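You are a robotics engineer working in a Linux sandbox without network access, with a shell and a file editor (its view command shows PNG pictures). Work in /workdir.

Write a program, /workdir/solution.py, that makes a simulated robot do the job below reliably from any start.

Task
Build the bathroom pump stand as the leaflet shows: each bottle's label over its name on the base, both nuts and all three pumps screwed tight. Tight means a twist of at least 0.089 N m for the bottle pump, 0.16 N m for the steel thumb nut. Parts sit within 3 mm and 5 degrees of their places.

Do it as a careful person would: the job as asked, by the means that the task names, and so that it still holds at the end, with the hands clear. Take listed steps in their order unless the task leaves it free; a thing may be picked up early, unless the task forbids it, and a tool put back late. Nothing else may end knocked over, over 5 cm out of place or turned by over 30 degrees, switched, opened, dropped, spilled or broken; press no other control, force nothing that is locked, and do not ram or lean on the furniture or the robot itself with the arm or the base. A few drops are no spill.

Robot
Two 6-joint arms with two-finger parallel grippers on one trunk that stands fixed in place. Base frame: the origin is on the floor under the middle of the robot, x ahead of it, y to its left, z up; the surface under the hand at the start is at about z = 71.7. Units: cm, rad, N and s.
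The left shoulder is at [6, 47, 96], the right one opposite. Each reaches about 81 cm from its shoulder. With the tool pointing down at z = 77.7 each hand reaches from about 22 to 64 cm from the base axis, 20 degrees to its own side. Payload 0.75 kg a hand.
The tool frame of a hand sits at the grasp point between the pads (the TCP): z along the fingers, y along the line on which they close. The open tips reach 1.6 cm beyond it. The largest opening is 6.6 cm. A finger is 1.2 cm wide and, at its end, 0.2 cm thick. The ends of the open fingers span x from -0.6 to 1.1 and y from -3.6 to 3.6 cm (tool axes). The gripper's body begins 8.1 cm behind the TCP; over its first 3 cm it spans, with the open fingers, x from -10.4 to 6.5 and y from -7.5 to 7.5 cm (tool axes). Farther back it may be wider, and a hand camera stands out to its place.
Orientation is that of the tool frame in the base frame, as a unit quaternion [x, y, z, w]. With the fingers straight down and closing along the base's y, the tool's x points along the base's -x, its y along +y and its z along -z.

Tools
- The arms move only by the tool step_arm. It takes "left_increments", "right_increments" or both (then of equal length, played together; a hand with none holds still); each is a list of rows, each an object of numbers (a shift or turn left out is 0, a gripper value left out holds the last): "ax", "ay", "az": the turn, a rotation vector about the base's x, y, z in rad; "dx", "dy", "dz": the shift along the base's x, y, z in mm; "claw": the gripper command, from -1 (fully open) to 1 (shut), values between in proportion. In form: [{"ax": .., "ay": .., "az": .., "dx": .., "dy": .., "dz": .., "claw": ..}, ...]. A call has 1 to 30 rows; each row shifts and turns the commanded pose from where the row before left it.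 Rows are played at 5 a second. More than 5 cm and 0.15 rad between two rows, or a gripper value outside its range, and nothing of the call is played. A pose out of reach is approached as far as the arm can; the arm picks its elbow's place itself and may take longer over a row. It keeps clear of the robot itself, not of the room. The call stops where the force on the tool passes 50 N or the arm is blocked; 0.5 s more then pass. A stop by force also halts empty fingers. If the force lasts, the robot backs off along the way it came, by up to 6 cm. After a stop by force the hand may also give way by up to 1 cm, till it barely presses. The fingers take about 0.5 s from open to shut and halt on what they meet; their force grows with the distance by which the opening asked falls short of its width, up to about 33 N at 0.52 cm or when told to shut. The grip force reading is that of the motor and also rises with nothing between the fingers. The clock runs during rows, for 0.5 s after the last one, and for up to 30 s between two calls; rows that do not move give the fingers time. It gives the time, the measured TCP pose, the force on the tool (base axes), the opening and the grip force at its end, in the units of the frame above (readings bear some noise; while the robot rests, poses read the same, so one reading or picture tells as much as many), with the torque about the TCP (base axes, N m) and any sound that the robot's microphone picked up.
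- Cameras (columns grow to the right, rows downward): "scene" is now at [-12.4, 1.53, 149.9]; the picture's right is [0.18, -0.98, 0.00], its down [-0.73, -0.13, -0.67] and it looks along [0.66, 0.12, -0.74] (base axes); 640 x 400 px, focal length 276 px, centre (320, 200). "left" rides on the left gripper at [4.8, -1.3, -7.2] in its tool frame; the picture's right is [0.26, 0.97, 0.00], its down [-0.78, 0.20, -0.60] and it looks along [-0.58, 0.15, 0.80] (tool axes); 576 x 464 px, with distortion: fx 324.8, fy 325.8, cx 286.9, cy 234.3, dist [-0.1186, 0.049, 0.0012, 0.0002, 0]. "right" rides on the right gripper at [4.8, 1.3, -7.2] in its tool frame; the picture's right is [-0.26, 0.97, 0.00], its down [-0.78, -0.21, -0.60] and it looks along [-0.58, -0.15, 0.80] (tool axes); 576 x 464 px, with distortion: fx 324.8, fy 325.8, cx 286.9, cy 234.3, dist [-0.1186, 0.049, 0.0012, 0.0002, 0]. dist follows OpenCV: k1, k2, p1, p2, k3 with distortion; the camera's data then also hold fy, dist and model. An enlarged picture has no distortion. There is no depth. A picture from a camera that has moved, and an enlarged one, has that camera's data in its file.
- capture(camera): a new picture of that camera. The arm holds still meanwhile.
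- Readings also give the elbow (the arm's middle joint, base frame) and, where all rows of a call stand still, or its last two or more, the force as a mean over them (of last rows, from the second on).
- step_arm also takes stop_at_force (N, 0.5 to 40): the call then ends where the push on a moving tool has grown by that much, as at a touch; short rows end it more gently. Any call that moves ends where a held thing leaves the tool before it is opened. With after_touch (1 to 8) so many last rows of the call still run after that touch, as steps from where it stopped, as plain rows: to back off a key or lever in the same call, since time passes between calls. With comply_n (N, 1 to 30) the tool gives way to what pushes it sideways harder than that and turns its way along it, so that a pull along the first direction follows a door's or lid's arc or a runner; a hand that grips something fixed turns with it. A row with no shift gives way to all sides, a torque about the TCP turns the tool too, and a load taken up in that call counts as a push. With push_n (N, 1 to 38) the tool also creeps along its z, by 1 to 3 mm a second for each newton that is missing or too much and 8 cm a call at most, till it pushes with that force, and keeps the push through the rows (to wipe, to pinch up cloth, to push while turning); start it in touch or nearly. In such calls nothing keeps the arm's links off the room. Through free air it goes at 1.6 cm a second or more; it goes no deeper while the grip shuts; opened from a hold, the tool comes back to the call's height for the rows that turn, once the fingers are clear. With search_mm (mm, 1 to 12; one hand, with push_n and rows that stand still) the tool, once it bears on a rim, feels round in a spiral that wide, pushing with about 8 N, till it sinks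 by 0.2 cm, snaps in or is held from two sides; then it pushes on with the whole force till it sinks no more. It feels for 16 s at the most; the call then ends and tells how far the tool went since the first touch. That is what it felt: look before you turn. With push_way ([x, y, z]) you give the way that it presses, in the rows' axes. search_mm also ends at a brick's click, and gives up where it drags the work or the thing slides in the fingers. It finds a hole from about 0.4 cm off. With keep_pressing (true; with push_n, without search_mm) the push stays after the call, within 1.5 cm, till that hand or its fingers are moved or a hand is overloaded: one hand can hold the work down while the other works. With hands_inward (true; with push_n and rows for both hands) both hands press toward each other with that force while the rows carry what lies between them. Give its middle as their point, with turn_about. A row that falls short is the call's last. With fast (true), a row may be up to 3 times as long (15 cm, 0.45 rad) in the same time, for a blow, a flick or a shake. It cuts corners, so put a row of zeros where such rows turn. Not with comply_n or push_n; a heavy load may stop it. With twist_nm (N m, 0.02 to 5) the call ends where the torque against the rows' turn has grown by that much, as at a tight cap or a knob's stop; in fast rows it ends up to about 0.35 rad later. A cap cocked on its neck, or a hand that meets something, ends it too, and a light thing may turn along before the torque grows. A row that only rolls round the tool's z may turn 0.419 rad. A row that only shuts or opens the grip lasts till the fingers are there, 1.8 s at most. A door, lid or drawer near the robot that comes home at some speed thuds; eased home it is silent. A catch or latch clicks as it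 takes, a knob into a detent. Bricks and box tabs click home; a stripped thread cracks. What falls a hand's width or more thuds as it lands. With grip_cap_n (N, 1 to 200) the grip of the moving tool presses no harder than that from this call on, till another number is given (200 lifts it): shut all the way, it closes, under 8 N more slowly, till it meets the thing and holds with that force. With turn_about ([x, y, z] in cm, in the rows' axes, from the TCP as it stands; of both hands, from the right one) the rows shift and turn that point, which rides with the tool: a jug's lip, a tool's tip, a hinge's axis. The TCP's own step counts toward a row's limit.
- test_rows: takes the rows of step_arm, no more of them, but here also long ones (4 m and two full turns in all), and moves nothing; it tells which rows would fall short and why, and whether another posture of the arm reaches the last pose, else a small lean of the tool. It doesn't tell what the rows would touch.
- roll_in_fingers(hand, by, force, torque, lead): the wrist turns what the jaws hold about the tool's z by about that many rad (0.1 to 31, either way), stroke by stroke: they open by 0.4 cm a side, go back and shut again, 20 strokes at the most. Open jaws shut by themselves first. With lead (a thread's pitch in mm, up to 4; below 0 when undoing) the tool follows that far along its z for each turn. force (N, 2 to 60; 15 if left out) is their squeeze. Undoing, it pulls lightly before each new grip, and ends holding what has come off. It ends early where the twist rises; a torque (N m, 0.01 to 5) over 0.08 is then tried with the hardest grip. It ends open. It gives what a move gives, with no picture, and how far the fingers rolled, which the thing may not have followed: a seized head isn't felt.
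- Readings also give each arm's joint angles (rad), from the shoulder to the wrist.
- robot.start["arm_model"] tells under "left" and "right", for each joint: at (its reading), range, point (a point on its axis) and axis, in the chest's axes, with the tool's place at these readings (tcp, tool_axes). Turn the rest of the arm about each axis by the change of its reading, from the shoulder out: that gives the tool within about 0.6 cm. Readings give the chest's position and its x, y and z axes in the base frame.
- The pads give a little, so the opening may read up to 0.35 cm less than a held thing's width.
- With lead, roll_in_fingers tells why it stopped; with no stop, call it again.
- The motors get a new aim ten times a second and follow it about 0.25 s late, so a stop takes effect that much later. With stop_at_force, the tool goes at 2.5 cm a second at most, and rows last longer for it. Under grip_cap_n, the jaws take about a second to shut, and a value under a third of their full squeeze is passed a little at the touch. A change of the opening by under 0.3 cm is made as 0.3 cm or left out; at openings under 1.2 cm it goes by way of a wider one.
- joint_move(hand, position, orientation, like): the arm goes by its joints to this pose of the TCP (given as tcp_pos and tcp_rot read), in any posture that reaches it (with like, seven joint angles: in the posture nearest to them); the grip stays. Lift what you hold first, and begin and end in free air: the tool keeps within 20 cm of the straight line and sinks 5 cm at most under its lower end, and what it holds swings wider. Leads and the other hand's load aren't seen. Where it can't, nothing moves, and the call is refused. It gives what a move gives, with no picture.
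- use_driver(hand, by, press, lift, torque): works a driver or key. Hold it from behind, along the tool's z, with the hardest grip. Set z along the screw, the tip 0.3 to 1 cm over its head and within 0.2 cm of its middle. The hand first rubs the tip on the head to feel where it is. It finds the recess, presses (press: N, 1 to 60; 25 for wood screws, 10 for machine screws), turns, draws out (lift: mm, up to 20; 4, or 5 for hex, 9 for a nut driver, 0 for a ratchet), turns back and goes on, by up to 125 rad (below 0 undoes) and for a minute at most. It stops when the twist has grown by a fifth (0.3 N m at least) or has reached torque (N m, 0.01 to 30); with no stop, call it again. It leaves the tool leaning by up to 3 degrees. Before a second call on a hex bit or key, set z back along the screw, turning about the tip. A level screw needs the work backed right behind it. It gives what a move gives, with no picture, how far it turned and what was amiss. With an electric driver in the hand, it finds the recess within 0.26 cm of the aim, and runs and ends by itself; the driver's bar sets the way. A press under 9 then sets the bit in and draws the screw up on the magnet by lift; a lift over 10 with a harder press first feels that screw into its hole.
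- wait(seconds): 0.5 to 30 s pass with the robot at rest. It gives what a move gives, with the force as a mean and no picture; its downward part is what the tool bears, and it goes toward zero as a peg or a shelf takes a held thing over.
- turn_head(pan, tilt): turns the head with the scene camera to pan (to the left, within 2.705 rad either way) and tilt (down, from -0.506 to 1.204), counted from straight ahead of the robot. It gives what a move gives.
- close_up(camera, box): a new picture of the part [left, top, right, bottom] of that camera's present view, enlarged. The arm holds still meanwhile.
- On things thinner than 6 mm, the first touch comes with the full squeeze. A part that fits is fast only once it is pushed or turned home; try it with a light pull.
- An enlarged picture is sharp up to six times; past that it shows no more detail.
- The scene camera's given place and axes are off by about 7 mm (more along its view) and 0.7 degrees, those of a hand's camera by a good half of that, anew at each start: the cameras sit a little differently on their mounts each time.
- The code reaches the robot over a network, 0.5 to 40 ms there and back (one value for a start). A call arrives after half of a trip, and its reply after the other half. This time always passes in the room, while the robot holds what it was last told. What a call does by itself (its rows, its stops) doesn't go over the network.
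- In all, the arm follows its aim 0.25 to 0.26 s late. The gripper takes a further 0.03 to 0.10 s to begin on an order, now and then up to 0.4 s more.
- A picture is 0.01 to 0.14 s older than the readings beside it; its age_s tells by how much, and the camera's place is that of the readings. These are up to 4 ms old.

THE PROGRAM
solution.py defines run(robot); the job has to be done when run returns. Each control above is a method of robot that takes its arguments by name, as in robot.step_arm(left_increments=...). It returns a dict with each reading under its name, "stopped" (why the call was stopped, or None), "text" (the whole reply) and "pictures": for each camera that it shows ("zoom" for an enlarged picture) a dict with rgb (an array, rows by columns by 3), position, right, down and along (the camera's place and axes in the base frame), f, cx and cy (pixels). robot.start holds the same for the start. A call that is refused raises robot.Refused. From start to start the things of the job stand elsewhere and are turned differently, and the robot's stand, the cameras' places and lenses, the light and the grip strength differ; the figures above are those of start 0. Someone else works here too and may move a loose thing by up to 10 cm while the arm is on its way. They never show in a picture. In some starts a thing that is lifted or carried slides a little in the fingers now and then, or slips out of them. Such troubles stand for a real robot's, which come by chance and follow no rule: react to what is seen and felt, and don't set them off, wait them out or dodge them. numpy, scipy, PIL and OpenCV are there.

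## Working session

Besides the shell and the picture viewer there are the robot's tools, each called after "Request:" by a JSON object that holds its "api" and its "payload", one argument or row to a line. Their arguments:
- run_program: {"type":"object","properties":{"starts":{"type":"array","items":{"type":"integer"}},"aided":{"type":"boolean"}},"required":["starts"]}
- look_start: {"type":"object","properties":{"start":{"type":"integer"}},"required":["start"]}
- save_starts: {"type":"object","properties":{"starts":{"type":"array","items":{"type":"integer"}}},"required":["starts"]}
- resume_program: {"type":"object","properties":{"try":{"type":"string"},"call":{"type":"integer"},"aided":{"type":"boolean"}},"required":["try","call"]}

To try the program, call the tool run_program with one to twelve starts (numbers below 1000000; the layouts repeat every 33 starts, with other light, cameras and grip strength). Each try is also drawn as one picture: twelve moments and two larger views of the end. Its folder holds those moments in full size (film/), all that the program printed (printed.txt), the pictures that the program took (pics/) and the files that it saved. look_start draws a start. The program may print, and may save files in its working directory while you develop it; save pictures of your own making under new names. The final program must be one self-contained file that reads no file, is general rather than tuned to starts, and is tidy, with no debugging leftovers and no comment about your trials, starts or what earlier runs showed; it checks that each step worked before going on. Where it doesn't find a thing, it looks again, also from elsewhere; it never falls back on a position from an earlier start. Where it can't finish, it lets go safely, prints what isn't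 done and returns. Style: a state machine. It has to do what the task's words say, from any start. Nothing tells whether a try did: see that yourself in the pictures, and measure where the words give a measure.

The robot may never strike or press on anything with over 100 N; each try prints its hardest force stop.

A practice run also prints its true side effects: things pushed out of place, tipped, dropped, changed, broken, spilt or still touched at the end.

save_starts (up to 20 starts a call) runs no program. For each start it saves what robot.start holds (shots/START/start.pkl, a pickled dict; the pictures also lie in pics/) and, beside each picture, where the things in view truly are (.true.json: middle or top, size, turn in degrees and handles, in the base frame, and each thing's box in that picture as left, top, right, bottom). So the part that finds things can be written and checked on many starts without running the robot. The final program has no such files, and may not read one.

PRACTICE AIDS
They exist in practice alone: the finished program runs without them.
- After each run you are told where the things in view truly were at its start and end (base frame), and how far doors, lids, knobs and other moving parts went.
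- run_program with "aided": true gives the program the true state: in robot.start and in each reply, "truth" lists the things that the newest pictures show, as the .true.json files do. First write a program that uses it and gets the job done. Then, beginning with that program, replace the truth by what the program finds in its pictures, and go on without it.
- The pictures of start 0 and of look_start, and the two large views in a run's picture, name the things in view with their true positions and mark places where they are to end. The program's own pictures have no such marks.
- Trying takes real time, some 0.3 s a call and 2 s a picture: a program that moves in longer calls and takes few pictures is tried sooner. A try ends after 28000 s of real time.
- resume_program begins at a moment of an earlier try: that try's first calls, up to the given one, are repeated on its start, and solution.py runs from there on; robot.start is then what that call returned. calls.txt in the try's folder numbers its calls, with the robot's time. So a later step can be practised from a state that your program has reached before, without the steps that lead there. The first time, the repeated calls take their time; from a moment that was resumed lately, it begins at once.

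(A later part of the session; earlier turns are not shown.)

```bash
cd /workdir && cat src/h_eyes.py | head -330
```

```text
class Driver:
    """Moves the arms along planned ways, one at a time while the other is parked."""

    PADS, LEEWAY = shift(PAD_X / 2, 0, 1), np.array([0.04, 0.04, 0.11, 0.025, 0.025, 0.025])

    def __init__(self, rig, planner):
        self.rig, self.planner = rig, planner

    @staticmethod
    def pass_through(arm, tool, offsets):
        """Goes straight from one shift of this tool pose to the next."""
        corners, path = [arm.tool] + [pose(offset) @ tool for offset in offsets], []
        for a, b in zip(corners, corners[1:]):
            path += path[-1:] + arm.line(a, b, np.clip(norm(b[:3, 3] - a[:3, 3]) / 4, 0.6, 1.8))
        arm.follow(path)

    def withdraw(self, arm):
        """Draws the hand out to free air; where no way is known, lifts it with the joints that have play."""
        way = self.planner.escape(arm)
        if way:
            self.pass_through(arm, arm.tool, way)
        else:
            slope = arm.jacobian(arm.q) * np.c_[[1, 1, 1, 15, 15, 15]]
            stiffness = np.diag(np.where(arm.slack(arm.q)[:6] < 0.1, 1e4, 10))
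            arm.follow(arm.sweep(arm.q, arm.q + 4 * np.linalg.solve(slope.T @ slope + stiffness, slope[2]), 1.0))

    def get_clear(self, arm):
        obstacles = self.planner.world.solids(arm.load and arm.load.thing)
        if self.planner.room(arm, arm.q, arm.opening, obstacles, load=arm.load) < 0.6 * FREE:
            self.withdraw(arm)

    def park(self, arm):
        if np.abs(arm.q - PARK).max() > 0.2:
            self._travel(arm, PARK)

    def travel(self, arm, q):
        for other in self.rig.arms:
            if other is not arm:
                self.park(other)
        self._travel(arm, q)

    def _travel(self, arm, q):
        self.get_clear(arm)
        postures = q is not None and (self.planner.travel(arm, q) or self.planner.travel(arm, q, 1.8))
        if not postures:
            raise Mishap("the arm finds no free way")
        arm.glide(postures)

    def reach(self, arm, tool, way):
        """Leads the open hand in along its way, to this tool pose."""
        near = unit(way[0]) * min(2.5, norm(way[0]))
        if norm(way[0]) > 3.5:
            self.pass_through(arm, tool, [near])
        arm.steer(self.PADS, pose(near) @ tool @ self.PADS, self.LEEWAY * (1, 1, 3, 1, 1, 1), 0.18, 3)
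        arm.follow(arm.line(arm.tool, pose(0.04 * near) @ tool, 0.7), free=False)
        short = norm(arm.tool[:3, 3] - tool[:3, 3])
        arm.take_stock()
        if short > 0.6:
            arm.follow(arm.line(arm.tool, nudged(arm.tool, 0.6 / short * difference(tool, arm.tool)), 0.3), free=False)
            if norm(arm.tool[:3, 3] - tool[:3, 3]) > short - 0.2:
                raise Mishap("the fingers have met something")
        misses = (arm.steer(self.PADS, tool @ self.PADS, k * self.LEEWAY, k * 0.1, 4) for k in (1, 1.6))
        if all(norm(miss[:3]) > 0.27 for miss in misses):
            raise Mishap("the fingers don't get to their place")


# ---------------------------------------------------------------------------------------------
# Looking for things and at them
# ---------------------------------------------------------------------------------------------

def warmth(colours):
    """How much more red than blue these colours are."""
    colours = np.asarray(colours)
    return np.median((colours[:, 0] - colours[:, 2]) / (colours[:, 0] + colours[:, 2] + 10))


def lettering(view, face, others):
    """How strongly a bottle's face shows lines of print, or None if the view doesn't show it well."""
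    x, z = np.meshgrid(np.linspace(-1.55, 1.55, 40), np.linspace(8.0, 3.6, 56))
    points = put(face, np.stack([x, np.full_like(x, -BOTTLE_HALF), z], -1))
    if unit(points[28, 20] - view.eye) @ face[:3, 1] < 0.3 or not view.shows(points[::5, ::13].reshape(-1, 3), others).all():
        return None
    light = cv2.blur(np.log(view.sample(view.project(points)).sum(2) + 30), (7, 1))
    return np.sqrt(np.mean(cv2.morphologyEx(light, cv2.MORPH_BLACKHAT, np.ones((11, 1))) ** 2))


def pump_likeness(where, view, others):
    """A pump's collar and head are dark, and its tube isn't."""
    def darkness(places, least):
        points = np.array([put(where, (0, 0, z)) + aside * across for z, aside in places])
        seen = view.look_up(points + unit(view.eye - points), others, view.dark)
        return np.sum(seen) / max(len(seen), least)

    across = unit(np.cross(where[:3, 2], view.eye - where[:3, 3]))
    collar = list(itertools.product((0.35, 0.8, 1.25), (-1.15, -0.6, 0, 0.6, 1.15)))
    head, tube = list(itertools.product((3.65, 4.0), (-0.65, 0, 0.65))), [(z, 0) for z in (-1.5, -2, -4, -6, -8)]
    return 0.5 * min(0, darkness(collar + head, 14) - 0.7) - 0.3 * darkness(tube, 1)


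def nut_likeness(where, view, others):
    """A nut's top is plain, with a darker hole."""
    top, hole = (np.log(np.reshape(view.look_up(put(where, points), others), (-1, 3)).sum(1) + 30) for points in
                 (np.vstack([disc_corners(0, 0, NUT_TOP, r) for r in (0.6, 0.9)]), disc_corners(0, 0, NUT_TOP, 0.1, 4)))
    if len(top) < 4:
        return -0.25
    depth = np.median(top) - hole.mean() if len(hole) else 0.3
    return 0.3 * np.mean(np.abs(top - np.median(top)) < 0.12) + 0.25 * np.clip(depth, 0, 0.8) - 0.34


def merit(kind, fit, views, others):
    """A fit's quality, with what the shades of a small part add to it or take from it."""
    likeness = {"pump": pump_likeness, "nut": nut_likeness}.get(kind.name)
    return fit.quality + (max(likeness(fit.pose, view, others) for view in views) if likeness else 0)


def spout_evidence(where, view, others):
    """How much a view speaks for, or against, the straight edges of a pump's spout at this pose."""
    axis = put(where, spaced((0, -1.2, SPOUT_Z), (0, -2.7, SPOUT_Z), 0.1))
    across = np.cross(where[:3, 1], unit(view.eye - axis[0]))
    tip = put(where, (0, 0.35 - SPOUT_END, SPOUT_Z)) + np.outer(np.linspace(-0.2, 0.2, 5), unit(across))
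    total, others = 0, others + [PUMP_BODY.solid.at(where)]
    for line, outward, weight in ((axis, unit(across), 1), (axis, -unit(across), 1), (tip, -where[:3, 1], 0.5)):
        shown = view.shows(line + 0.4 * outward, others)
        if shown.sum() > 2:
            strip = np.log(view.sample(view.project(line[shown, None] + np.outer(np.arange(0.2, 0.57, 0.04), outward))) + 20)
            rise = strip[:, 2:] - strip[:, :-2]
            sharpness = norm(rise.mean(0), axis=1).max() / (norm(rise.std(0), axis=1).mean() + 0.03)
            total += weight * shown.mean() * norm(across) * (sharpness - 1.5) / (sharpness + 0.75)
    return total


def spout_turn(where, views, others, trust=0.0):
    """The pump's pose turned about its axis to where the views show the spout; trust speaks for no turn."""
    return where @ turn_z(max(np.arange(-52, 53) * 0.06, key=lambda angle: trust * np.exp(-30 * angle ** 2)
                              + sum(spout_evidence(where @ turn_z(angle), view, others) for view in views)))


class Eyes:
    """Takes pictures, and keeps the world up to date with what they show."""

    def __init__(self, rig, world, driver):
        self.rig, self.world, self.driver, self.planner = rig, world, driver, driver.planner
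        self.lenses = rig.robot.start["pictures"]
        self.scene_reading, self.scene_error = camera_pose(self.lenses["scene"]), EYE
        self.overview, self.refuted, self.stand_seen, self.drift = None, [], None, None

    def turn_head(self, tilt):
        self.rig.call("turn_head", pan=0.0, tilt=tilt)
        self.scene_reading = camera_pose(self.rig.call("capture", camera="scene")["pictures"]["scene"])

    def _enlarge(self, name, middle, share):
        size = np.array(self.lenses[name]["rgb"].shape[1::-1])
        low = np.clip(middle - share * size / 2, 0, (1 - share) * size)
        box = np.r_[low, np.minimum(low + share * size, size)].tolist()
        return self.rig.call("close_up", camera=name, box=box)["pictures"]["zoom"]

    def _picture(self, name, camera, points, margin):
        """A picture that shows these points as large as is of use."""
        whole = View(self.lenses[name], camera)
        pixels, scale = np.clip(whole.project(points), 0, whole.size), whole.f / norm(points.mean(0) - whole.eye)
        share = ((np.ptp(pixels, axis=0) + 2 * margin * scale) / whole.size).max()
        return self._enlarge(name, (pixels.min(0) + pixels.max(0)) / 2, min(1.0, max(share, scale / 45, 1 / 6)))

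    def _arms(self):
        """The arms' solids, which hide things from the scene camera."""
        return [solid for arm in self.rig.arms for solid in
                arm.parts(arm.q, arm.opening) + [FOREARM_SOLID.at(arm.frames(arm.q)[0] @ turn_y(0.2))]]

    def hand(self, arm, points, margin=2.5):
        camera = arm.camera(arm.q)
        return View(self._picture(arm.side, camera, points, margin), camera, arm.parts(arm.q, arm.opening)[:1])

    def scene(self, points, margin=2.5):
        camera = self.scene_reading @ self.scene_error
        return View(self._picture("scene", camera, points, margin), camera, self._arms())

    def survey(self):
        """One fine picture of the whole table, put together from enlarged parts."""
        whole = View(self.lenses["scene"], self.scene_reading @ self.scene_error)
        pixels = whole.project(box_corners((*ZONE[0], self.world.table), (*ZONE[1], self.world.table + 14)))
        low, high = np.clip([pixels.min(0), pixels.max(0)], 0, whole.size)
        share = whole.f / 900
        tile = share * whole.size
        columns, rows = (spaced([a + t / 2], [b - t / 2], 0.85 * t)[:, 0] for a, b, t in zip(low, high, tile))
        parts = [self._enlarge("scene", np.array([x, y]), share) for y in rows for x in columns]
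        self.overview = View(stitch(parts), whole.camera, self._arms())
        return self.overview

    def look_at(self, points, distance, others, wish, arms=None, margin=2.5, room=3.0):
        """Brings a hand's camera to where it sees these points; gives its view, or None."""
        for arm in arms or sorted(self.rig.arms, key=lambda a: norm(a.shoulder - points.mean(0))):
            q = self.planner.viewpoint(arm, points, distance, others, wish, room)
            if q is not None:
                self.driver.travel(arm, q)
                return self.hand(arm, points, margin)
        return None

    def _search(self, thing, rests, views, zone, count=8, demand=1.0):
        """Fits the thing wherever the views suggest it; gives the credible poses, the best first."""
        kind, world = thing.kind, self.world
        shape, members = world.stand() if thing is world.base else (kind.sketch, [thing])
        others = world.solids(*members, *(world.mounted if thing is world.base else []))
        rivals = [t for t in world.things if t.solid and t not in members and t.slot is None
                  and {t.kind.name, kind.name} != {"nut", "pump"}]
        twins, found = [t for t in rivals if t.kind is kind and thing in world.pumps], []
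        charts = [Chart(view, zone, world.table, others) for view in views]
        fits = [(score, Fit(shape, where, views, kind.spread(where), 0.5, others))
                for pattern in ([shape] if thing is world.base else kind.patterns)
                for score, where in candidates(pattern, rests, charts, count)]
        for rank, (score, fit) in enumerate(sorted(fits, key=lambda pair: -pair[0] - pair[1].quality)):
            if (rank < 4 or thing in world.nuts) and fit.quality > 0.2:
                fit = refitted(fit, shape, views, kind.spread(fit.pose), others)
            shown = fit.count / max(1, sum(len(shape.outline(fit.pose, view.camera)[0]) for view in views))
            solid, worth = shape.solid.at(fit.pose), merit(kind, fit, views, others)
            if (worth > demand * kind.quality + 0.2 * max(0, 0.7 - shown) and shown > 0.3
                    and not any(solid.clashes(t.solid) for t in rivals)
                    and not any(solid.hides(t.solid.cores, views[0].eye).mean() > 0.45 for t in twins)
                    and self._is_new(thing, fit.pose, self.refuted)):
                found.append((score + worth, fit.pose))
        return [where for _, where in sorted(found, key=lambda pair: -pair[0])]

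    def _is_new(self, thing, where, refuted=()):
        """Tells whether a pose is neither that of a thing of the same kind nor one that has been refuted."""
        world = self.world
        taken = [(t.kind, t.pose) for t in world.parts if t.solid and t is not thing] + list(refuted)
        if world.plate.solid:
            taken += [(KINDS["nut"], world.plate.pose @ shift(x, 0, -0.9)) for x in world.pockets]
        return not any(kind is thing.kind and norm((where - other)[:3, 2:]) < 1.5 for kind, other in taken)

    def _adopt(self, thing, where):
        """Takes a newly found pose; what looks alike from both sides keeps about its last heading."""
        if thing.last_pose is not None and thing.kind.name in ("base", "holder"):
            where = max((where, where @ turn_z(PI)), key=lambda m: np.sum(m[:3, :3] * thing.last_pose[:3, :3]))
        sunk = self.world.table - 0.1 - thing.kind.sketch.solid.at(where).low[2]
        thing.set_pose(shift(z=max(sunk, 0)) @ where if thing in self.world.nuts + self.world.pumps else where)
        if thing is self.world.base:
            self.stand_seen = levelled(where)
            self.world.move(thing, self.stand_seen)
        if thing is self.world.plate and abs(where[2, 3] - self.world.table - REST_HEIGHT) < 0.7:
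            self.world.rest = REST.solid.at(where @ shift(z=-REST_HEIGHT))

    def find(self, view, things, zone=ZONE):
        """Searches a view for those of these things that are lost; at last a weak likeness does for large ones."""
        small = [t for t in self.world.pumps + self.world.nuts if t in things]
        large = [t for t in things if t not in small]
        for group, demand, sought in ((0, 1, large), (1, 1, large), (0, 0.8, large), (0, 1, small), (1, 1, small)):
            failed, lost = set(), [t for t in sought if t.pose is None and group < len(t.kind.rests)]
            while any(t.kind not in failed for t in lost):
                thing = next(t for t in lost if t.kind not in failed)
                found = self._search(thing, thing.kind.rests[group], [view], zone, demand=demand)
                lost.remove(thing)
                if found:
                    self._adopt(thing, found[0])
                    failed.clear()
                else:
                    failed.add(thing.kind)
                    lost.append(thing)

    def _find_on_stand(self):
        """Looks in the free slots for each lost part that has been handled."""
        world = self.world
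        lost = [t for t in world.parts if t.pose is None and t.moves]
        views = lost and [self.scene(FINISHED_STAND.at(world.base.pose).points, 1.5)]
        for thing in lost:
            for slot in {round(slot[0, 3]): slot for slot in world.slots(thing)[0][::-1]}.values():
                seen = self._fit_mounted(thing, world.base.pose @ slot, views)
                if seen is not None and self._is_new(thing, seen, self.refuted):
                    thing.set_pose(seen)
                    break

    def review(self):
        """Looks over the table: drops what is no longer there, finds what is lost, notes where it is bare."""
        world, view = self.world, self.survey()
        if world.base.solid and not self._track_stand(view):
            world.base.lose()
        self.find(view, [world.base])
        held = [arm.load.thing for arm in self.rig.arms if arm.load]
        for thing in [t for t in [world.holder, world.leaflet] + world.loose if t.solid and t not in held]:
            shape = thing.kind.sketch
            fit = Fit(shape, thing.pose, [view], (0.4, 0.4, 0.1, 0.02, 0.02, 0.03), 0.7, world.solids(thing))
            if fit.count > 0.5 * len(shape.outline(thing.pose, view.camera)[0]):
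                if fit.quality < 0.6 * thing.kind.quality or norm(difference(fit.pose, thing.pose)) > 1.0:
                    thing.lose()
        if world.base.solid:
            self._find_on_stand()
        self.find(view, world.things)
        points = world.grid + UP * world.table
        shown = view.shows(points, world.solids())
        world.unseen = np.where(world.shrunk(view.shows(points + UP, world.solids())).ravel(), 0.05, 1.0)
        if world.base.solid:
            tints = view.look_up(points[shown]) + 1
            tints /= tints.sum(1, keepdims=True)
            near = norm(points[shown] - world.base.pose[:3, 3], axis=1).argsort()[:250]
            world.bare[shown] |= norm(tints - np.median(tints[near], 0), axis=1) < 0.025

    def explore(self, thing):
        """Looks with a hand's camera where a lost thing is most likely to be hidden."""
        world = self.world
        points, solids = world.grid + UP * (world.table + 1), world.solids()
        outside = np.min([solid.distance(points) for solid in solids], 0) > 0.3
        in_reach = np.min([norm(points - arm.shoulder, axis=1) for arm in self.rig.arms], 0) < 76
        weight = world.unseen * thing.unexplored * outside * in_reach
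        anchor = world.holder.last_pose if thing.last_pose is None and thing in world.pumps else thing.last_pose
        if anchor is not None:
            weight *= 0.1 + np.exp(-norm(points - anchor[:3, 3], axis=1) / 12)
        heaps = cv2.GaussianBlur(weight.reshape(world.grid_shape), (0, 0), 2.5).ravel()
        middle = points[(heaps * weight ** 0.2).argmax()]
        apart = norm(points - middle, axis=1)
        wanted = (apart < 9) & (weight > 0.3 * weight[apart < 9].max())
        thing.unexplored = thing.unexplored * np.where(wanted, 0.4, 1)
        view = self.look_at(points[wanted], 33, solids, lambda toward, _: 2 * (1 - toward[..., 2]), margin=12)
        if view:
            self.find(view, world.things, (middle[:2] - 20, middle[:2] + 20))
            for lost in [t for t in world.things if t.pose is None]:
                lost.unexplored = lost.unexplored * np.where(view.shows(points, solids, 40) & (apart < 16), 0.15, 1)

    def _locate(self, thing, views):
        """Finds the exact pose of a thing that is near where it was thought; tells whether it is there."""
        kind, others, on_stand = thing.kind, self.world.solids(thing), self.world.on_stand(thing.pose)
        seen = self._fit_mounted(thing, thing.pose, views) if on_stand else None
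        if seen is not None:
            thing.set_pose(seen)
            return True
        fits = [Fit(kind.sketch, thing.pose, views, LOOSE if on_stand else kind.spread(thing.pose), 0.8, others)]
        for rests in kind.rests:
            if max(min(fit.quality, merit(kind, fit, views, others)) for fit in fits) > max(kind.quality + 0.12, 0.75):
                break
            found = self._search(thing, rests, views[:2], (thing.pose[:2, 3] - 6, thing.pose[:2, 3] + 6), 4, 0.85)
```

```bash
cd /workdir && cat src/h_eyes.py | tail -n +331
```

```text
            found.sort(key=lambda where: norm(where[:3, 3] - thing.pose[:3, 3]) // 2.5)
            fits += [Fit(kind.sketch, where, views, kind.spread(where), 0.3, others) for where in found[:1]]
        fit = max(fits, key=lambda f: merit(kind, f, views, others))
        if merit(kind, fit, views, others) < 0.85 * kind.quality or not self._is_new(thing, fit.pose):
            return False
        if kind.name == "pump":
            fit = Fit(PUMP, spout_turn(fit.pose, views, others), views, LOOSE, 0.2, others)
        self._adopt(thing, fit.pose)
        return True

    def _read_label(self, bottle, views):
        """Turns the bottle's pose to its label; gives the faces that are still in question."""
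        faces, others = [bottle.pose @ turn for turn in turned(EYE, 2 * PI, PI / 2)], self.world.solids(bottle)
        band = np.vstack([put(face, [(x, -BOTTLE_HALF, z) for x in (-1.2, 0, 1.2) for z in (9.3, 10.2)]) for face in faces])
        colours = [colour for view in views for colour in view.look_up(band, self.world.solids())]
        bottle.warmth = warmth(colours) if colours else bottle.warmth
        readings = [[mark for mark in (lettering(view, face, others) for view in views) if mark is not None] for face in faces]
        marks = np.array([np.mean(reading) if reading else np.nan for reading in readings])
        open_faces = [face for face, mark in zip(faces, marks) if not mark < 0.025]
        if np.nan_to_num(marks).max() > 0.045 or not np.isnan(marks).any():
            open_faces = [faces[np.nanargmax(marks)]]
        bottle.set_pose(open_faces[0])
        bottle.front_known = len(open_faces) == 1
        if bottle.front_known:
            fits = [Fit(bottle.shape, bottle.pose @ turn_z(yaw), views, bottle.kind.spread(bottle.pose), 0.3, others)
                    for yaw in (0, -0.08, 0.08)]
            bottle.set_pose(max(fits, key=lambda fit: fit.quality).pose)
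        return [] if bottle.front_known else open_faces

    def examine(self, thing):
        """Looks at a thing closely from two or more sides, and loses it if it isn't there."""
        world, views = self.world, []
        faces = [thing.pose @ turn for turn in turned(EYE, 2 * PI, PI / 2)] if thing in world.bottles else []

        def wish(toward, _):
            cost = 1.5 * np.abs(toward[..., 2] - 0.85)
            for earlier in views:
                apart = norm(toward - unit(earlier.eye - thing.solid.points.mean(0)), axis=-1)
                cost = cost + 7 * np.clip(1 - apart / 0.7, 0, 1)
            return cost - sum(1.5 * (toward @ face[:3, 1] < -0.4) for face in faces)

        while len(views) < (5 if faces else 2):
            points = thing.solid.points[::len(thing.solid.points) // 40]
            view = self.look_at(points, thing.kind.distance, world.solids(thing), wish)
            views += [view] if view else []
            if (len(views) > 1 or not view) and not self._locate(thing, views or [self.scene(points)]):
                self.refuted.append((thing.kind, thing.pose))
                thing.lose()
                return
            if len(views) > 1 and thing in world.bottles:
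                faces = self._read_label(thing, views)
            if not view:
                break
        thing.examined, thing.unexplored = True, 1.0
        if world.holder.solid and thing is not world.holder:
            self.adjust(world.holder, views, (0.4, 0.4, 0.2, 0.003, 0.003, 0.02), 60)
        for view in views[:2]:
            self.find(view, world.nuts + world.pumps, (thing.solid.low[:2] - 6, thing.solid.high[:2] + 6))

    def adjust(self, thing, views, spread, least=15):
        """Corrects a thing's pose a little; tells False if it should show in these views and doesn't."""
        fit = Fit(thing.shape, thing.pose, views, spread, 0.5, self.world.solids(thing))
        if fit.count >= least and fit.quality > 0.8 * thing.kind.quality:
            self._adopt(thing, fit.pose)
            return True
        return fit.count < least

    def _track_stand(self, view):
        """Follows the stand in a view of the scene camera; tells False if it should show and doesn't."""
        shape, members = self.world.stand()
        others, last = self.world.solids(*members), shift(z=self.world.table - self.stand_seen[2, 3]) @ self.stand_seen

        def fitted(guess):
            return Fit(shape, guess, [view], (1, 1, 0.003, 1e-4, 1e-4, 0.08), 0.6, others)

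        fit = fitted(last)
        if fit.count < 90:
            return True
        if fit.quality < 0.66:
            guesses = [last @ shift(x, y) for x, y in ((0.7, 0), (-0.7, 0), (0, 0.7), (0, -0.7))]
            if fit.quality < 0.5:
                chart = Chart(view, (last[:2, 3] - 7, last[:2, 3] + 7), self.world.table)
                rests = turned(pose(axes=last[:3, :3]) @ turn_z(-0.42), 0.87, 0.03)
                guesses += [where for _, where in candidates(shape, rests, [chart], 4)]
            fit = max([fit] + [fitted(guess) for guess in guesses], key=lambda f: f.quality + 0.03 * (f is fit))
        if fit.quality > 0.38:
            self._adopt(self.world.base, fit.pose)
        return fit.quality > 0.38

    def see_stand(self, arm, spot):
        """Finds where the stand is for this arm, above all at this spot; gives both cameras' views."""
        world, load = self.world, arm.load and arm.load.thing
        if load:
            world.move(load, arm.tool @ inv(arm.load.grasp.tool))
        if not (self.drift and self.drift.holds_for(arm)):
            self.drift = Drift(arm)
        points = FINISHED_STAND.at(world.base.pose).points
        far, near = self.scene(np.vstack([points, load.solid.points]) if load else points, 0.5), self.hand(arm, points, 20)
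        if not self._track_stand(far):
            raise Mishap("the stand isn't where it was")
        seen, (shape, members) = self.stand_seen, world.stand()
        fit = Fit(shape, nudged(seen, self.drift.nudge), [near], (0.15, 0.15, 0.05, 0.002, 0.002, 0.006), 0.45,
                  world.solids(*members), spot)
        if fit.count > 15 and fit.quality > 0.5:
            self.drift.add(seen, fit, difference(fit.pose, seen), spot, (0.04, 0.04, 0.08, 0.01, 0.01, 0.004))
        if load:
            fit = self._fit_swing(arm, far, seen @ inv(nudged(seen, self.drift.nudge)), (0.2, 0.2, 0.04))
            if fit:
                self.drift.add(seen, fit, difference(load.pose, fit.pose), spot, (0.05, 0.05, 0.08, 0.03, 0.03, 0.004))
        world.move(world.base, nudged(seen, self.drift.nudge))
        far.camera = world.base.pose @ inv(seen) @ far.camera
        return [near, far]

    def _fit_mounted(self, thing, guess, views):
        """The pose of a part that should be on the stand, or None if it isn't there."""
        others, spread = self.world.solids(thing), (0.15, 0.15, 0.3, 0.03, 0.03, 0.08)
        if thing in self.world.pumps:
            foot = shift(z=self.world.table - guess[2, 3]) @ levelled(guess)
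            starts = [guess] + [foot @ shift(z=PUMP_SEAT + rise) for rise in (0, PUMP_TRAVEL)]
            starts += [foot @ turn @ shift(0, -0.2, SEAT + BOTTLE_TOP + 0.1) @ turn_x(0.12) @ turn.T
                       for turn in turned(EYE, 2 * PI, PI / 4)]
            fits = [Fit(PUMP_BODY, start, views, (*spread[:5], 0.001), 0.4, others) for start in starts]
            guess = spout_turn(max(fits, key=lambda f: f.quality + 0.05 * (f is fits[0])).pose, views, others, 0.6)
        fit = Fit(thing.kind.shape, guess, views, spread, 0.3 if thing in self.world.pumps else 0.4, others)
        if fit.quality < thing.kind.quality and thing.kind.name in ASKEW:
            chart = Chart(views[-1], (guess[:2, 3] - 1.8, guess[:2, 3] + 1.8), self.world.table, others)
            upright = levelled(pose((0, 0, guess[2, 3] - self.world.table), guess[:3, :3]))
            starts = [found for local in ASKEW[thing.kind.name]
                      for found in candidates(thing.kind.patterns[0], [upright @ local], [chart], 1)]
            for _, start in sorted(starts, key=lambda pair: -pair[0])[:10]:
                other = Fit(thing.kind.shape, start, views, (0.5, 0.5, 0.1, 0.1, 0.1, 0.1), 0.5, others)
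                fit = other if other.quality > max(fit.quality + 0.08, 0.9 * thing.kind.quality) else fit
        return fit.pose if fit.quality > 0.75 * thing.kind.quality else None

    def see_mounted(self, arm, thing):
        local = inv(self.world.base.pose) @ thing.pose
        views = self.see_stand(arm, thing.pose)
        return self._fit_mounted(thing, self.world.base.pose @ local, views)

    def misplaced(self):
        """The mounted parts that the scene camera doesn't find in their places."""
        views = [self.scene(FINISHED_STAND.at(self.world.base.pose).points, 0.5)]
        seen = {thing: self._fit_mounted(thing, thing.pose, views) for thing in self.world.mounted}
        return [thing for thing, where in seen.items() if where is None or self.world.slot_at(thing, where) is None]

    def see_load(self, arm):
        """Finds how the thing in the hand sits in the fingers."""
        (thing, grasp, *_), tool = arm.load, arm.tool
        if not arm.holds:
            raise Mishap(f"the {thing.name} has left the fingers")
        self.world.move(thing, tool @ inv(grasp.tool))
        kind, others, pads = thing.kind, self.world.solids(thing), tool @ Driver.PADS
        view, best = self.hand(arm, thing.solid.points, 1.0), None
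        for slip, tilt in ((0, 0), (0.7, 0), (0, 0.15), (0, -0.15), (0.5, 0.3), (0.5, -0.3), (0, 0.5), (0, -0.5)):
            guess = shift(z=-slip) @ pads @ turn_y(tilt) @ inv(pads) @ thing.pose
            fit = Fit(thing.shape, guess, [view], (0.3, 0.1, 0.3, 0.02, 0.06, 0.03), 0.5, others, pads)
            if best is None or fit.quality > max(best.quality + 0.12, 0.9 * kind.quality):
                best = fit
            if best.quality > kind.quality:
                break
        if best.quality < 0.55 * kind.quality:
            raise Mishap(f"the {thing.name} sits oddly in the fingers")
        self._set_load(arm, best.pose)
        if thing in self.world.pumps:
            self._fit_swing(arm, self.scene(thing.solid.points), EYE, (0.4, 0.4, 0.3))

    def _set_load(self, arm, where):
        self.world.move(arm.load.thing, where)
        arm.load = arm.load._replace(grasp=arm.load.grasp._replace(tool=inv(where) @ arm.tool))

    def _fit_swing(self, arm, view, error, spread):
        """Fits the load in a view with this error, and notes how a long one has swung in the fingers; or None."""
        thing, pads = arm.load.thing, error @ arm.tool @ Driver.PADS
        long = thing in self.world.bottles + self.world.pumps
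        pivot = pose(pads[:3, 3]) @ turn_z(heading(pads[:3, 1]))
        spread += (0.05, 0.012, 0.012) if long else (0.008, 0.008, 0.01)
        fits = [Fit(thing.shape, pivot @ turn_x(swing) @ inv(pivot) @ error @ thing.pose, [view], spread, 0.5,
                    self.world.solids(thing), pivot) for swing in ((0, -0.05, 0.05) if long else (0,))]
        fit = max(fits, key=lambda f: f.quality + 0.04 * (f is fits[0]))
        if fit.count < (35 if long else 15) or fit.quality < 0.56:
            return None
        if long:
            swing, pads = difference(fit.pose, error @ thing.pose) * (0, 0, 0, 1, 1, 0), arm.tool @ Driver.PADS
            self._set_load(arm, nudged(pads, swing) @ inv(pads) @ thing.pose)
        return fit

    def calibrate(self):
        """Finds the errors of arms and cameras from sights of the base; tells whether they agree."""
        world, free = self.world, (3, 3, 3, 0.15, 0.15, 0.15)
        for arm in self.rig.arms:
            arm.set_errors(np.zeros(len(ERROR_SPREAD)))
        calibration, views = Calibration(self.rig.arms, levelled(world.base.pose)), []
        points, others = world.base.solid.points[::25], world.solids(world.base)
        for arm in self.rig.arms:
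            postures = []

            def wish(toward, joints):
                apart = [norm((joints - q) * (1.5, 1, 1, 1.2, 1, 0.5), axis=-1) for q in postures]
                return 6 * np.clip(0.68 - toward[..., 2], 0, 1) - 4 * np.min(apart + [0 * joints[..., 0] + 1.3], 0)

            while len(postures) < 12 and sum(sight[0] is arm for sight in calibration.sights) < 8:
                view = self.look_at(points, 36, others, wish, [arm], 5, 6)
                if not view:
                    return False
                postures.append(arm.q)
                zone = calibration.base[:2, 3] - 9, calibration.base[:2, 3] + 9
                rests = turned(pose(axes=calibration.base[:3, :3]) @ turn_z(-0.21), 0.45, 0.03)
                starts = [calibration.base] + [m for _, m in candidates(BASE, rests, [Chart(view, zone, world.table)], 3)]
                fit = max((Fit(BASE, start, [view], free, 1.3) for start in starts), key=lambda f: f.quality)
                if fit.quality > 0.55:
                    calibration.sights.append(calibration.sight(arm, arm.reading, view, fit))
                    views.append((view, fit.pose))
                    calibration.update()
            self.driver.park(arm)
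        fit = Fit(BASE, world.base.pose, [self.scene(points)], free, 0.5, others)
        if (len(views) < 12 or np.median(norm(calibration.misfits(), axis=1)) > 4 or fit.quality < 0.5
                or norm(np.cross(unit(fit.pose[:3, 3] - self.overview.eye), world.base.pose[:3, 3] - fit.pose[:3, 3])) > 0.3):
            return False
        self._correct_scene(fit, calibration.base)
        for thing in world.things:
            thing.lose()
        world.table, world.rest = calibration.base[2, 3], None
        self.stand_seen = calibration.base @ self._read_base(views)
        world.base.set_pose(self.stand_seen)
        return True

    def _correct_scene(self, fit, truth):
        """Corrects the scene camera's pose so that what it saw as this fit lies at its true pose."""
        camera = self.scene_reading @ self.scene_error
        slope = lever(camera, pose(fit.pose[:3, 3]))
        weight = 0.1 * slope.T @ fit.information
        prior = np.diag(1 / np.square([0.7, 0.7, 0.9, 0.012, 0.012, 0.012]))
        change = np.linalg.solve(weight @ slope + prior, weight @ difference(truth, fit.pose))
        self.scene_error = inv(self.scene_reading) @ nudged(camera, change)

    def _read_base(self, views):
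        """Reads the coloured names, which lie in the pockets' back halves; gives the turn to the base's front."""
        def tint(x, y):
            strip = spaced((x - 1.7, y, POCKET_FLOOR + 0.05), (x + 1.7, y, POCKET_FLOOR + 0.05), 0.3)
            return warmth([colour for view, where in views
                           for colour in view.look_up(put(where, strip), [BASE.solid.at(where)])] or [np.ones(3)])

        places = np.array([-POCKET_PITCH, 0, POCKET_PITCH])
        tints = {side: [tint(side * x, side * 1.5) for x in places] for side in (1, -1)}
        side = max(tints, key=lambda key: np.ptp(tints[key]))
        self.world.pockets = list(places[np.argsort(tints[side])])
        return turn_z(0 if side == 1 else PI)
```

```bash
cd /workdir && cat src/g_plan.py
```

```text
# ---------------------------------------------------------------------------------------------
# Planning grasps and ways
# ---------------------------------------------------------------------------------------------

FREE, TIGHT = 2.0, 0.15
PARK = np.array([-0.9, -0.6, 2.05, 0.0, 1.7, 0.0])
HAND_CORNERS = np.c_[np.vstack([box_corners((-0.15, -0.9, 1.0), (0.87, 0.9, 1.6)), PALM.corners]), np.ones(40)]
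# The play that the joints need for aiming a part at the stand.
STAND_PLAY = np.array([0.05, 0.07, 0.15, 0.05, 0.05, 0.08, 0.03])
# How far a thing is lifted straight up to come free of the stand.
DRAW = {"bottle": 3.0, "plate": 3.2, "nut": 1.6, "pump": 11.3, "holder": 0.8}

# A grasp: the tool's pose in the thing's frame, the width between the pads, and if it suits the stand.
Grasp = collections.namedtuple("Grasp", "tool width cost mounts", defaults=(0.0, True))
Load = collections.namedtuple("Load", "thing grasp body origin")
# A visit takes or leaves a thing at a pose. Its two ways are shifts that lead out to free air.
Visit = collections.namedtuple("Visit", "arm grasp where slot opening empty_way loaded_way cost")


def pinches(point, width, depth, closings, leans, cost=0.0, pad=PAD_X, cant=0.0):
    """Grasps round a point, closing across the thing's z and leaning about the line of closing."""
    return [Grasp(pose(point) @ turn_z(2 * PI * k / closings) @ turn_x(cant) @ turn_y(PI + lean)
                  @ shift(-pad, 0, -depth), width, cost + 0.8 * abs(lean) + 12 * abs(cant))
            for k in range(closings) for lean in sorted({s * rad(a) for a in leans for s in (-1, 1)})]


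@functools.lru_cache(None)
def grasps_of(name):
    """The grasps of a kind of thing in which the fingers touch it with their pads alone."""
    if name == "bottle":
        found = (pinches((0, 0, 10.2), 2 * BOTTLE_HALF, 0.7, 4, (0, 20, 45, 65, 90))
                 + pinches((0, 0, 12.6), 2 * NECK_RADIUS, 1.0, 24, (0, 20, 40, 55), 0.6))
        found += [grasp._replace(mounts=False) for z, cost in ((6, 1), (2.5, 2))
                  for grasp in pinches((0, 0, z), 2 * BOTTLE_HALF, 0.7, 4, (45, 65, 90, 115, 135), cost)]
    elif name == "plate":
        found = [grasp for x in (0, -3.1, 3.1, -6, 6) for cant in (0, -0.13, 0.13, -0.26, 0.26)
                 for grasp in pinches((x, 0, 0.25), 4.8, 1.1 - 2.4 * abs(cant), 2, (0, 15, 30, 42), 0.4 * abs(x), cant=cant)]
        found += [grasp for x in (0, -3.1, 3.1) for grasp in pinches((x, 0, 0.4), 4.8, 1.37, 2, (0,), 4 + abs(x))]
    elif name == "holder":
        found = [grasp for x in (0, -2, 2, -4, 4) for cant in (0, -0.15, 0.15)
                 for grasp in pinches((x, 0, 10.3), 5.0, 0.7 - 2.5 * abs(cant), 2, (0, 15, 30, 45), 0.6 * abs(x), cant=cant)]
        found += [grasp for x in (-10.65, 10.65) for grasp in pinches((x, 0, 5), 5.0, 0.7, 2, (60, 90, 120), 2)
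                  if grasp.tool[0, 2] * x < 0]
    elif name == "nut":
        found = (pinches((0, 0, 0.9), 2 * NUT_RADIUS, 1.0, 24, (0,), pad=0)
                 + pinches((0, 0, 0.95), 2 * NUT_RADIUS, 1.1, 24, (20, 40, 55), 0.3))
    else:
        found = pinches((0, 0, 0.8), 2 * COLLAR_RADIUS, 1.0, 24, (105, 120, 140), -1)
        for z, width, cost in ((-1.25, 1.12, 1), (-4.5, 0.44, 3), (-8, 0.44, 4)):
            found += pinches((0, 0, z), width, 1.0, 24, (40, 65, 90, 115, 140), cost)
        found += [Grasp(turn @ shift(1.15, 0, 0.8) @ turn_y(-PI / 2) @ turn_z(s * PI / 2) @ shift(-PAD_X, 0, -1.2),
                        COLLAR_TOP, 3.5) for turn in turned(EYE, 2 * PI, PI / 12) for s in (-1, 1)]
        found = [grasp._replace(mounts=False) for grasp in found]
        found += pinches((0, 0, 0.8), 2 * COLLAR_RADIUS, 1.0, 24, (30, 45, 60, 75, 90), -0.4)
    body = KINDS[name].shape.solid
    return [g for g in found if fingers_solid(round(g.width + 0.5, 1)).at(g.tool).gap(body, 0.3) > 0.12]


class Planner:
    def __init__(self, arms, world):
        self.arms, self.world = arms, world

    def room(self, arm, q, opening, obstacles, limit=FREE, load=None, floor=None):
        """The least room round the hand, the forearm and the load, up to a limit."""
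        parts = list(zip(arm.parts(q, opening), (0, 0.6, 0.8)))
        if load:
            parts.append((load.body.at(arm.forward(q) @ inv(load.grasp.tool)), 0))
        for part, margin in parts:
            height = part.low[2] - margin - (self.world.table if floor is None else floor)
            limit = min(limit, height if height < TIGHT else max(1, height - 1))
            for obstacle in obstacles:
                limit = min(limit, part.gap(obstacle, max(limit, 0) + margin + 0.01) - margin)
        return limit

    def _walk(self, arm, tool, offsets, opening, obstacles, floor, least, carried):
        """Yields for one shift of the hand after another its room, and if all is free there, till it is barred."""
        joints = arm.inverse(np.array([pose(offset) @ tool for offset in offsets]))
        for offset, q, usable in zip(offsets, joints, arm.passable(joints) & (arm.slack(joints).min(1) > least - 0.12)):
            room = free = self.room(arm, q, opening, obstacles, floor=floor) if usable else -np.inf
            if room < least:
                return
            if carried:
                solid = carried[0].at(pose(offset))
                gaps = np.array([solid.gap(obstacle, FREE) for obstacle in obstacles])
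                if (gaps < carried[1]).any():
                    return
                free = min(room, gaps.min(), solid.low[2] - floor - 1)
            yield room, free >= FREE

    def way_out(self, arm, tool, opening, obstacles, floor, least=TIGHT, lift=0.0, carried=None):
        """The shifts that lead the hand up by lift and on to free air, with their cost; or None.

        carried is the solid in the hand, with the gap that it has to keep from each obstacle.
        """
        setting = opening, obstacles, floor, least
        rise = spaced((0, 0, 0), UP * lift, 0.4 if lift < 1 else 1.2)
        rooms = [room for room, _ in self._walk(arm, tool, rise, *setting, carried if lift < 1 else None)]
        if len(rooms) < len(rise):
            return None
        back, home = -tool[:3, 2], unit((arm.shoulder - tool[:3, 3]) * (1, 1, 0))
        directions = [(0, UP), (0.3, back)] if carried else [(0, back), (0.3, UP)]
        directions.append((0.5, unit(UP + 0.5 * home)))
        if carried or least < 0:
            level = [turn_z(angle)[:3, :3] @ home for angle in rad([0, 30, -30, 60, -60, 90, -90, 135, -135, 180])]
            directions += [(0.8, way) for way in level] + [(1.0, unit(way + 0.7 * UP)) for way in level]
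        best = None
        for extra, direction in directions:
            offsets = rise[-1] + np.outer((0.5, 1, 1.6, 2.3, *np.arange(3, 24, 1.3)), direction)
            tightest = min(rooms)
            for offset, (room, free) in zip(offsets, self._walk(arm, tool, offsets, *setting, carried)):
                tightest = min(tightest, room)
                cost = extra + 3 * max(0, 1 - tightest) ** 2 + 0.02 * norm(offset)
                if best and cost > best[1] - 0.1:
                    break
                if free:
                    best = ([rise[-1], offset] if lift else [offset]), cost
                    break
        return best

    def visit(self, arm, thing, grasp, where, slot=None, bold=False):
        """How the arm gets to and from the thing at this pose, or None. Bold, it may nudge small parts."""
        tool, solid = where @ grasp.tool, self.world.body(thing).at(where)
        small = [t for t in self.world.nuts + self.world.pumps if bold and t.slot is None]
        others, floor = self.world.solids(thing, *small), min(self.world.table, solid.low[2])
        q, least = arm.inverse(tool), 0 if bold else TIGHT
        openings = [min(FULL_OPENING, grasp.width + play) for play in (2.2, 1.4, 0.8)]
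        rooms = [self.room(arm, q, opening, others + [solid], floor=floor) for opening in openings]
        opening = openings[int(np.argmax(rooms))]
        empty = max(rooms) >= least and self.way_out(arm, tool, opening, others + [solid], floor, least)
        if not empty:
            return None
        if self.world.on_stand(where):
            lifts, gaps = [DRAW[thing.kind.name]], 0.6
        else:
            lifts, gaps = [0.8, 0], np.array([solid.gap(other, 0.5) for other in others]) - (0.3 if bold else 0.06)
        for extra, lift in enumerate(lifts):
            loaded = self.way_out(arm, tool, grasp.width, others, floor, least, lift, (solid, gaps))
            if loaded:
                return Visit(arm, grasp, where, slot, opening, empty[0], loaded[0], empty[1] + loaded[1] + extra)
        return None

    def _strains(self, poses, grasps, lift):
        """For each pose, and each grasp by each arm, the strain of being there and a little above."""
        tools, costs = np.array([g.tool for g in grasps]), np.array([g.cost for g in grasps])
        result = np.full((len(poses), len(self.arms), len(grasps)), np.inf)
        for row, where in zip(result, poses):
            placed = where @ tools
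            fits = (placed[:, 2] @ HAND_CORNERS.T).min(1) > self.world.table - 0.3
            play = STAND_PLAY if self.world.on_stand(where) else 0.03
            if self.world.on_stand(where):
                fits &= [g.mounts for g in grasps]
            both = np.array([placed[fits], shift(z=lift) @ placed[fits]])
            for cells, arm in zip(row, self.arms):
                cells[fits] = arm.strain(arm.inverse(both), play).max(0) + costs[fits]
        return result.reshape(len(poses), -1)

    def can_take(self, thing):
        grasps = grasps_of(thing.kind.name)
        strains = self._strains([thing.pose], grasps, 0.8)[0]
        hands = list(itertools.product(self.arms, grasps))
        return any(self.visit(hands[k][0], thing, hands[k][1], thing.pose) for k in strains.argsort() if strains[k] < 20)

    def blockers(self, thing):
        """The loose things that have to go before this one can be taken, the nearest first."""
        movable = self.world.loose + [self.world.holder]
        gaps = {t: thing.solid.gap(t.solid, 18) for t in movable if t.solid and t is not thing}
        result = sorted((t for t in gaps if gaps[t] < 18), key=lambda t: (t is not self.world.holder, -gaps[t]))
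        for spared in [None] + result:
            with self.world.supposing(gone=[t for t in result if t is not spared]):
                free = self.can_take(thing)
            if free:
                result = [t for t in result if t is not spared]
            elif spared is None:
                return []
        return sorted(result, key=gaps.get)

    def route(self, thing, bearer=None, aside=None, bold=False):
        """The first two visits of the easiest way to bring a thing to its slot, or None.

        It may be put down and taken anew twice on its way. bearer is the arm that already holds
        it. With aside it first has to go to a place on the table that this function accepts.
        """
        grasps = grasps_of(thing.kind.name) + ([bearer.load.grasp] if bearer else [])
        hands = list(itertools.product(self.arms, grasps))
        slots, extra = self.world.slots(thing)
        poses = [[thing.pose], None, [self.world.base.pose @ slot for slot in slots]]
        costs = [self._strains(poses[0], grasps, 0.8), None,
                 self._strains(poses[2], grasps, DRAW[thing.kind.name] + 1) + np.c_[extra]]
        known, accepted = {}, {}
        if bearer:
            costs[0][0] = [0 if arm is bearer and grasp is bearer.load.grasp else np.inf for arm, grasp in hands]
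            known[0, 0, costs[0].argmin()] = None
        for stages in ([0, 1, 2], [0, 1]) if aside else ([0, 2], [0, 1, 2], [0, 1, 1, 2]):
            if 1 in stages and poses[1] is None:
                poses[1], extra = self.world.spots(thing, bearer.load.origin if bearer else thing.pose)
                if not poses[1] or not (bearer or bold or self.can_take(thing)):
                    return None
                costs[1] = self._strains(poses[1], grasps, 3.0) + np.c_[extra]
            shared = np.flatnonzero(sum(np.isfinite(costs[stage]).any(0) for stage in stages) > 1)
            tables = [None if table is None else table[:, shared] for table in costs]
            for _ in range(1200 if len(shared) else 0):
                chain = [(stages[layer], row, k) for layer, row, k in cheapest_chain([tables[s] for s in stages])]
                fresh = [key for key in chain if (*key[:2], shared[key[2]]) not in known]
                if not chain or len(accepted) > 40:
                    break
                if fresh:
                    stage, row, k = min(fresh, key=lambda key: key[0] == 1)
                    arm, grasp = hands[shared[k]]
                    visit = known[stage, row, shared[k]] = self.visit(
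                        arm, thing, grasp, poses[stage][row], slots[row] if stage == 2 else None, bold)
                    tables[stage][row, k] += 0.7 * visit.cost - 0.5 if visit else np.inf
                    costs[stage][row, shared[k]] = tables[stage][row, k]
                    continue
                row = chain[1][1]
                if not aside or accepted.setdefault(row, aside(poses[1][row])):
                    return [known[stage, row, shared[k]] for stage, row, k in chain[:2]]
                apart = norm((np.array(poses[1]) - poses[1][row]) * (8, 8, 8, 1), axis=(1, 2))
                for table in (tables[1], costs[1]):
                    table += np.c_[np.where(apart > 0, 1.5 * np.exp(-apart / 10), np.inf)]
        return None

    def escape(self, arm):
        """The shifts that lead from where the hand is to free air without getting tighter, or None."""
        tool, load = arm.tool, arm.load
        others = self.world.solids(load and load.thing)
        least = min(-0.1, self.room(arm, arm.q, arm.opening, others) - 0.2)
        lift, carried = 0, None
        if load:
            where = tool @ inv(load.grasp.tool)
            solid = load.body.at(where)
            carried = solid, np.array([solid.gap(other, 0.5) for other in others]) - 0.2
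            if self.world.on_stand(where):
                seat = self.world.base.pose @ self.world.slots(load.thing)[0][0]
                lift = max(1, seat[2, 3] + DRAW[load.thing.kind.name] - where[2, 3])
        found = self.way_out(arm, tool, arm.opening, others, self.world.table, least, lift, carried)
        return found and found[0]

    def travel(self, arm, goal, margin=4.0):
        """Joint angles, from the arm's own to the goal, between which it can glide, or None."""
        obstacles, opening = self.world.solids(arm.load and arm.load.thing), arm.opening
        ends = [arm.q, goal]
        places = [arm.forward(q)[:3, 3] for q in ends]
        rooms = [self.room(arm, q, opening, obstacles, margin, arm.load) - 0.4 for q in ends]

        def roomy(q):
            place = arm.forward(q)[:3, 3]
            need = min(margin, *(room + 0.12 * norm(place - end) for room, end in zip(rooms, places)))
            return self.room(arm, q, opening, obstacles, need, arm.load) >= need

        vias = [arm.solve(shift(z=z) @ arm.forward(q)) for q in ends for z in (4, 10)]
        for q, share in itertools.product(ends + [np.mean(ends, 0)], (0.2, 0.5, 1)):
            vias.append(q + share * (np.array([0, -0.45, 1.7, 0, 0, 0]) - q) * (0, 1, 1, 0, 0, 0))
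        vias += [np.r_[q[0], -0.45, 1.7, 0, 1.5, q[5] / 2] for q in ends]
        scatter = np.random.default_rng(0).normal(size=(90, 6)) * np.outer(np.linspace(0.05, 0.3, 90), (1, 1, 1, 2, 2, 2))
        nodes = list(ends)

        @functools.lru_cache(None)
        def open_between(a, b):
            path = arm.sweep(nodes[a], nodes[b], 2.0, 0.12)[:-1]
            return all((arm.slack(q) > -0.05).all() and roomy(q) for k in (0, 2, 1, 3) for q in path[k::4])

        for batch in (vias, np.vstack([q + scatter for q in ends])):
            nodes += [q for q in batch if q is not None and (arm.slack(q) > 0).all() and roomy(q)]
            scaled = np.array(nodes) * (1.5, 1.5, 1, 0.6, 0.6, 0.5)
            path = shortest_open_path(0.3 + norm(scaled[:, None] - scaled, axis=2), open_between)
            if path:
                return [nodes[k] for k in path]
        return None

    def stroke(self, thing, thread, turns, rise):
        """The best grip from above for one of these clockwise turns of a mounted thing, or None.

        Gives a visit, and the least and the most turn that the hand can make from it.
        """
        angles, options, opening = np.arange(-59, 60) * 0.1, [], thread.width + 1.4
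        swings = np.array([nudged(thing.pose, np.r_[0, 0, 0, -angle * UP]) for angle in angles])
        for arm, closing, lean in itertools.product(self.arms, thread.closings, rad([0, -7, 7, -14, 14, -22, 22])):
            tool = shift(z=thread.height - 1) @ turn_z(closing) @ turn_y(PI + lean) @ shift(-PAD_X, 0, -1)
            joints = arm.inverse(swings @ tool)
            strain = np.maximum(arm.strain(joints), arm.strain(arm.inverse(shift(z=rise) @ swings @ tool)))
            if np.isfinite(strain[59]):
                barred = ~np.isfinite(strain) | ~(np.abs(joints - joints[59])[:, 5] < np.abs(angles) + 0.5)
                span = [way * 0.1 * (np.argmax(np.r_[barred[59::way], True]) - 1) for way in (-1, 1)]
                for turn, angle in zip(turns, np.clip(turns, *span)):
                    cost = (25 * abs(lean) + abs(turn - angle) + 0.1 * abs(turn) + strain[59 + int(5 * angle)]
                            + 0.5 * norm(arm.q[:3] - joints[59, :3]))
                    if abs(angle) >= min(0.45, abs(turn)):
                        options.append((cost, arm, Grasp(tool, thread.width), angle, span))
        for _, arm, grasp, angle, span in sorted(options, key=lambda option: option[0])[:12]:
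            ways = [self.way_out(arm, swings[k] @ grasp.tool, opening, obstacles, self.world.table)
                    for k, obstacles in ((59, self.world.solids()), (59 + int(10 * angle), self.world.solids(thing)))]
            if all(ways):
                return Visit(arm, grasp, thing.pose, thing.slot, opening, ways[0][0], [rise * UP], 0), span
        return None

    def viewpoint(self, arm, points, distance, others, wish, margin=3.0):
        """Joint angles from which the hand's camera sees these points well, or None.

        wish gives a cost for each direction toward the camera and each posture.
        """
        middle = points.mean(0)
        sights = np.array([pose(middle) @ turn_z(azimuth) @ turn_y(PI + tilt) @ shift(z=-distance * farther)
                           for farther in (1, 1.3, 1.7) for tilt in rad([14, 30, 46, 60, 70])
                           for azimuth in np.arange(12) * PI / 6 + 6 * tilt])
        eyes = sights[:, :3, 3]
        rolls = np.array([roll @ turn_x(-0.31) @ inv(arm.camera_mount) for roll in turned(EYE, 2 * PI, PI / 8)])
        joints = arm.inverse(sights[:, None] @ rolls)
        moves = np.abs(joints - arm.q) @ (0.3, 0.3, 0.3, 0.15, 0.15, 0.12)
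        costs = (0.5 * arm.strain(joints) + np.nan_to_num(moves + wish(unit(eyes - middle)[:, None], joints))
                 + 2.5 * (norm(eyes - middle, axis=1, keepdims=True) / distance - 1))
        obstacles, tested = self.world.solids(), set()
        for _ in range(600):
            row, column = np.unravel_index(costs.argmin(), costs.shape)
            if costs[row, column] > 30:
                break
            if row not in tested:
                tested.add(row)
                hidden = np.any([solid.hides(points, eyes[row]) for solid in others], 0).mean()
                costs[row] += 6 * hidden if hidden < 0.85 else np.inf
            elif self.room(arm, joints[row, column], arm.opening, obstacles, margin) < margin:
                costs[row, column] = np.inf
            else:
                return joints[row, column]
        return None


def cheapest_chain(tables):
    """Picks a row in each table of costs, and a column that each table shares with the next.

    Gives (table, row, column) for both ends of each such link, or nothing if every chain is barred.
    """
    totals, links = np.zeros(len(tables[0])), []
    for before, after in zip(tables, tables[1:]):
        leaving = totals[:, None] + before
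        arriving = leaving.min(0) + after
        totals = arriving.min(1)
        links.append((leaving.argmin(0), arriving.argmin(1)))
    row, chain = totals.argmin(), []
    if not np.isfinite(totals[row]):
        return []
    for layer, (sources, columns) in reversed(list(enumerate(links))):
        column = columns[row]
        chain = [(layer, sources[column], column), (layer + 1, row, column)] + chain
        row = sources[column]
    return chain


def shortest_open_path(lengths, is_open):
    """The shortest chain of open links from node 0 to node 1, or None."""
    for _ in range(900):
        totals, before = dijkstra(lengths, indices=0, return_predecessors=True)
        if np.isinf(totals[1]):
            break
        path = [1]
        while path[0]:
            path.insert(0, before[path[0]])
        shut = next((link for link in sorted(zip(path, path[1:]), key=min) if not is_open(*link)), None)
        if not shut:
            return path
        lengths[shut] = np.inf
    return None
```

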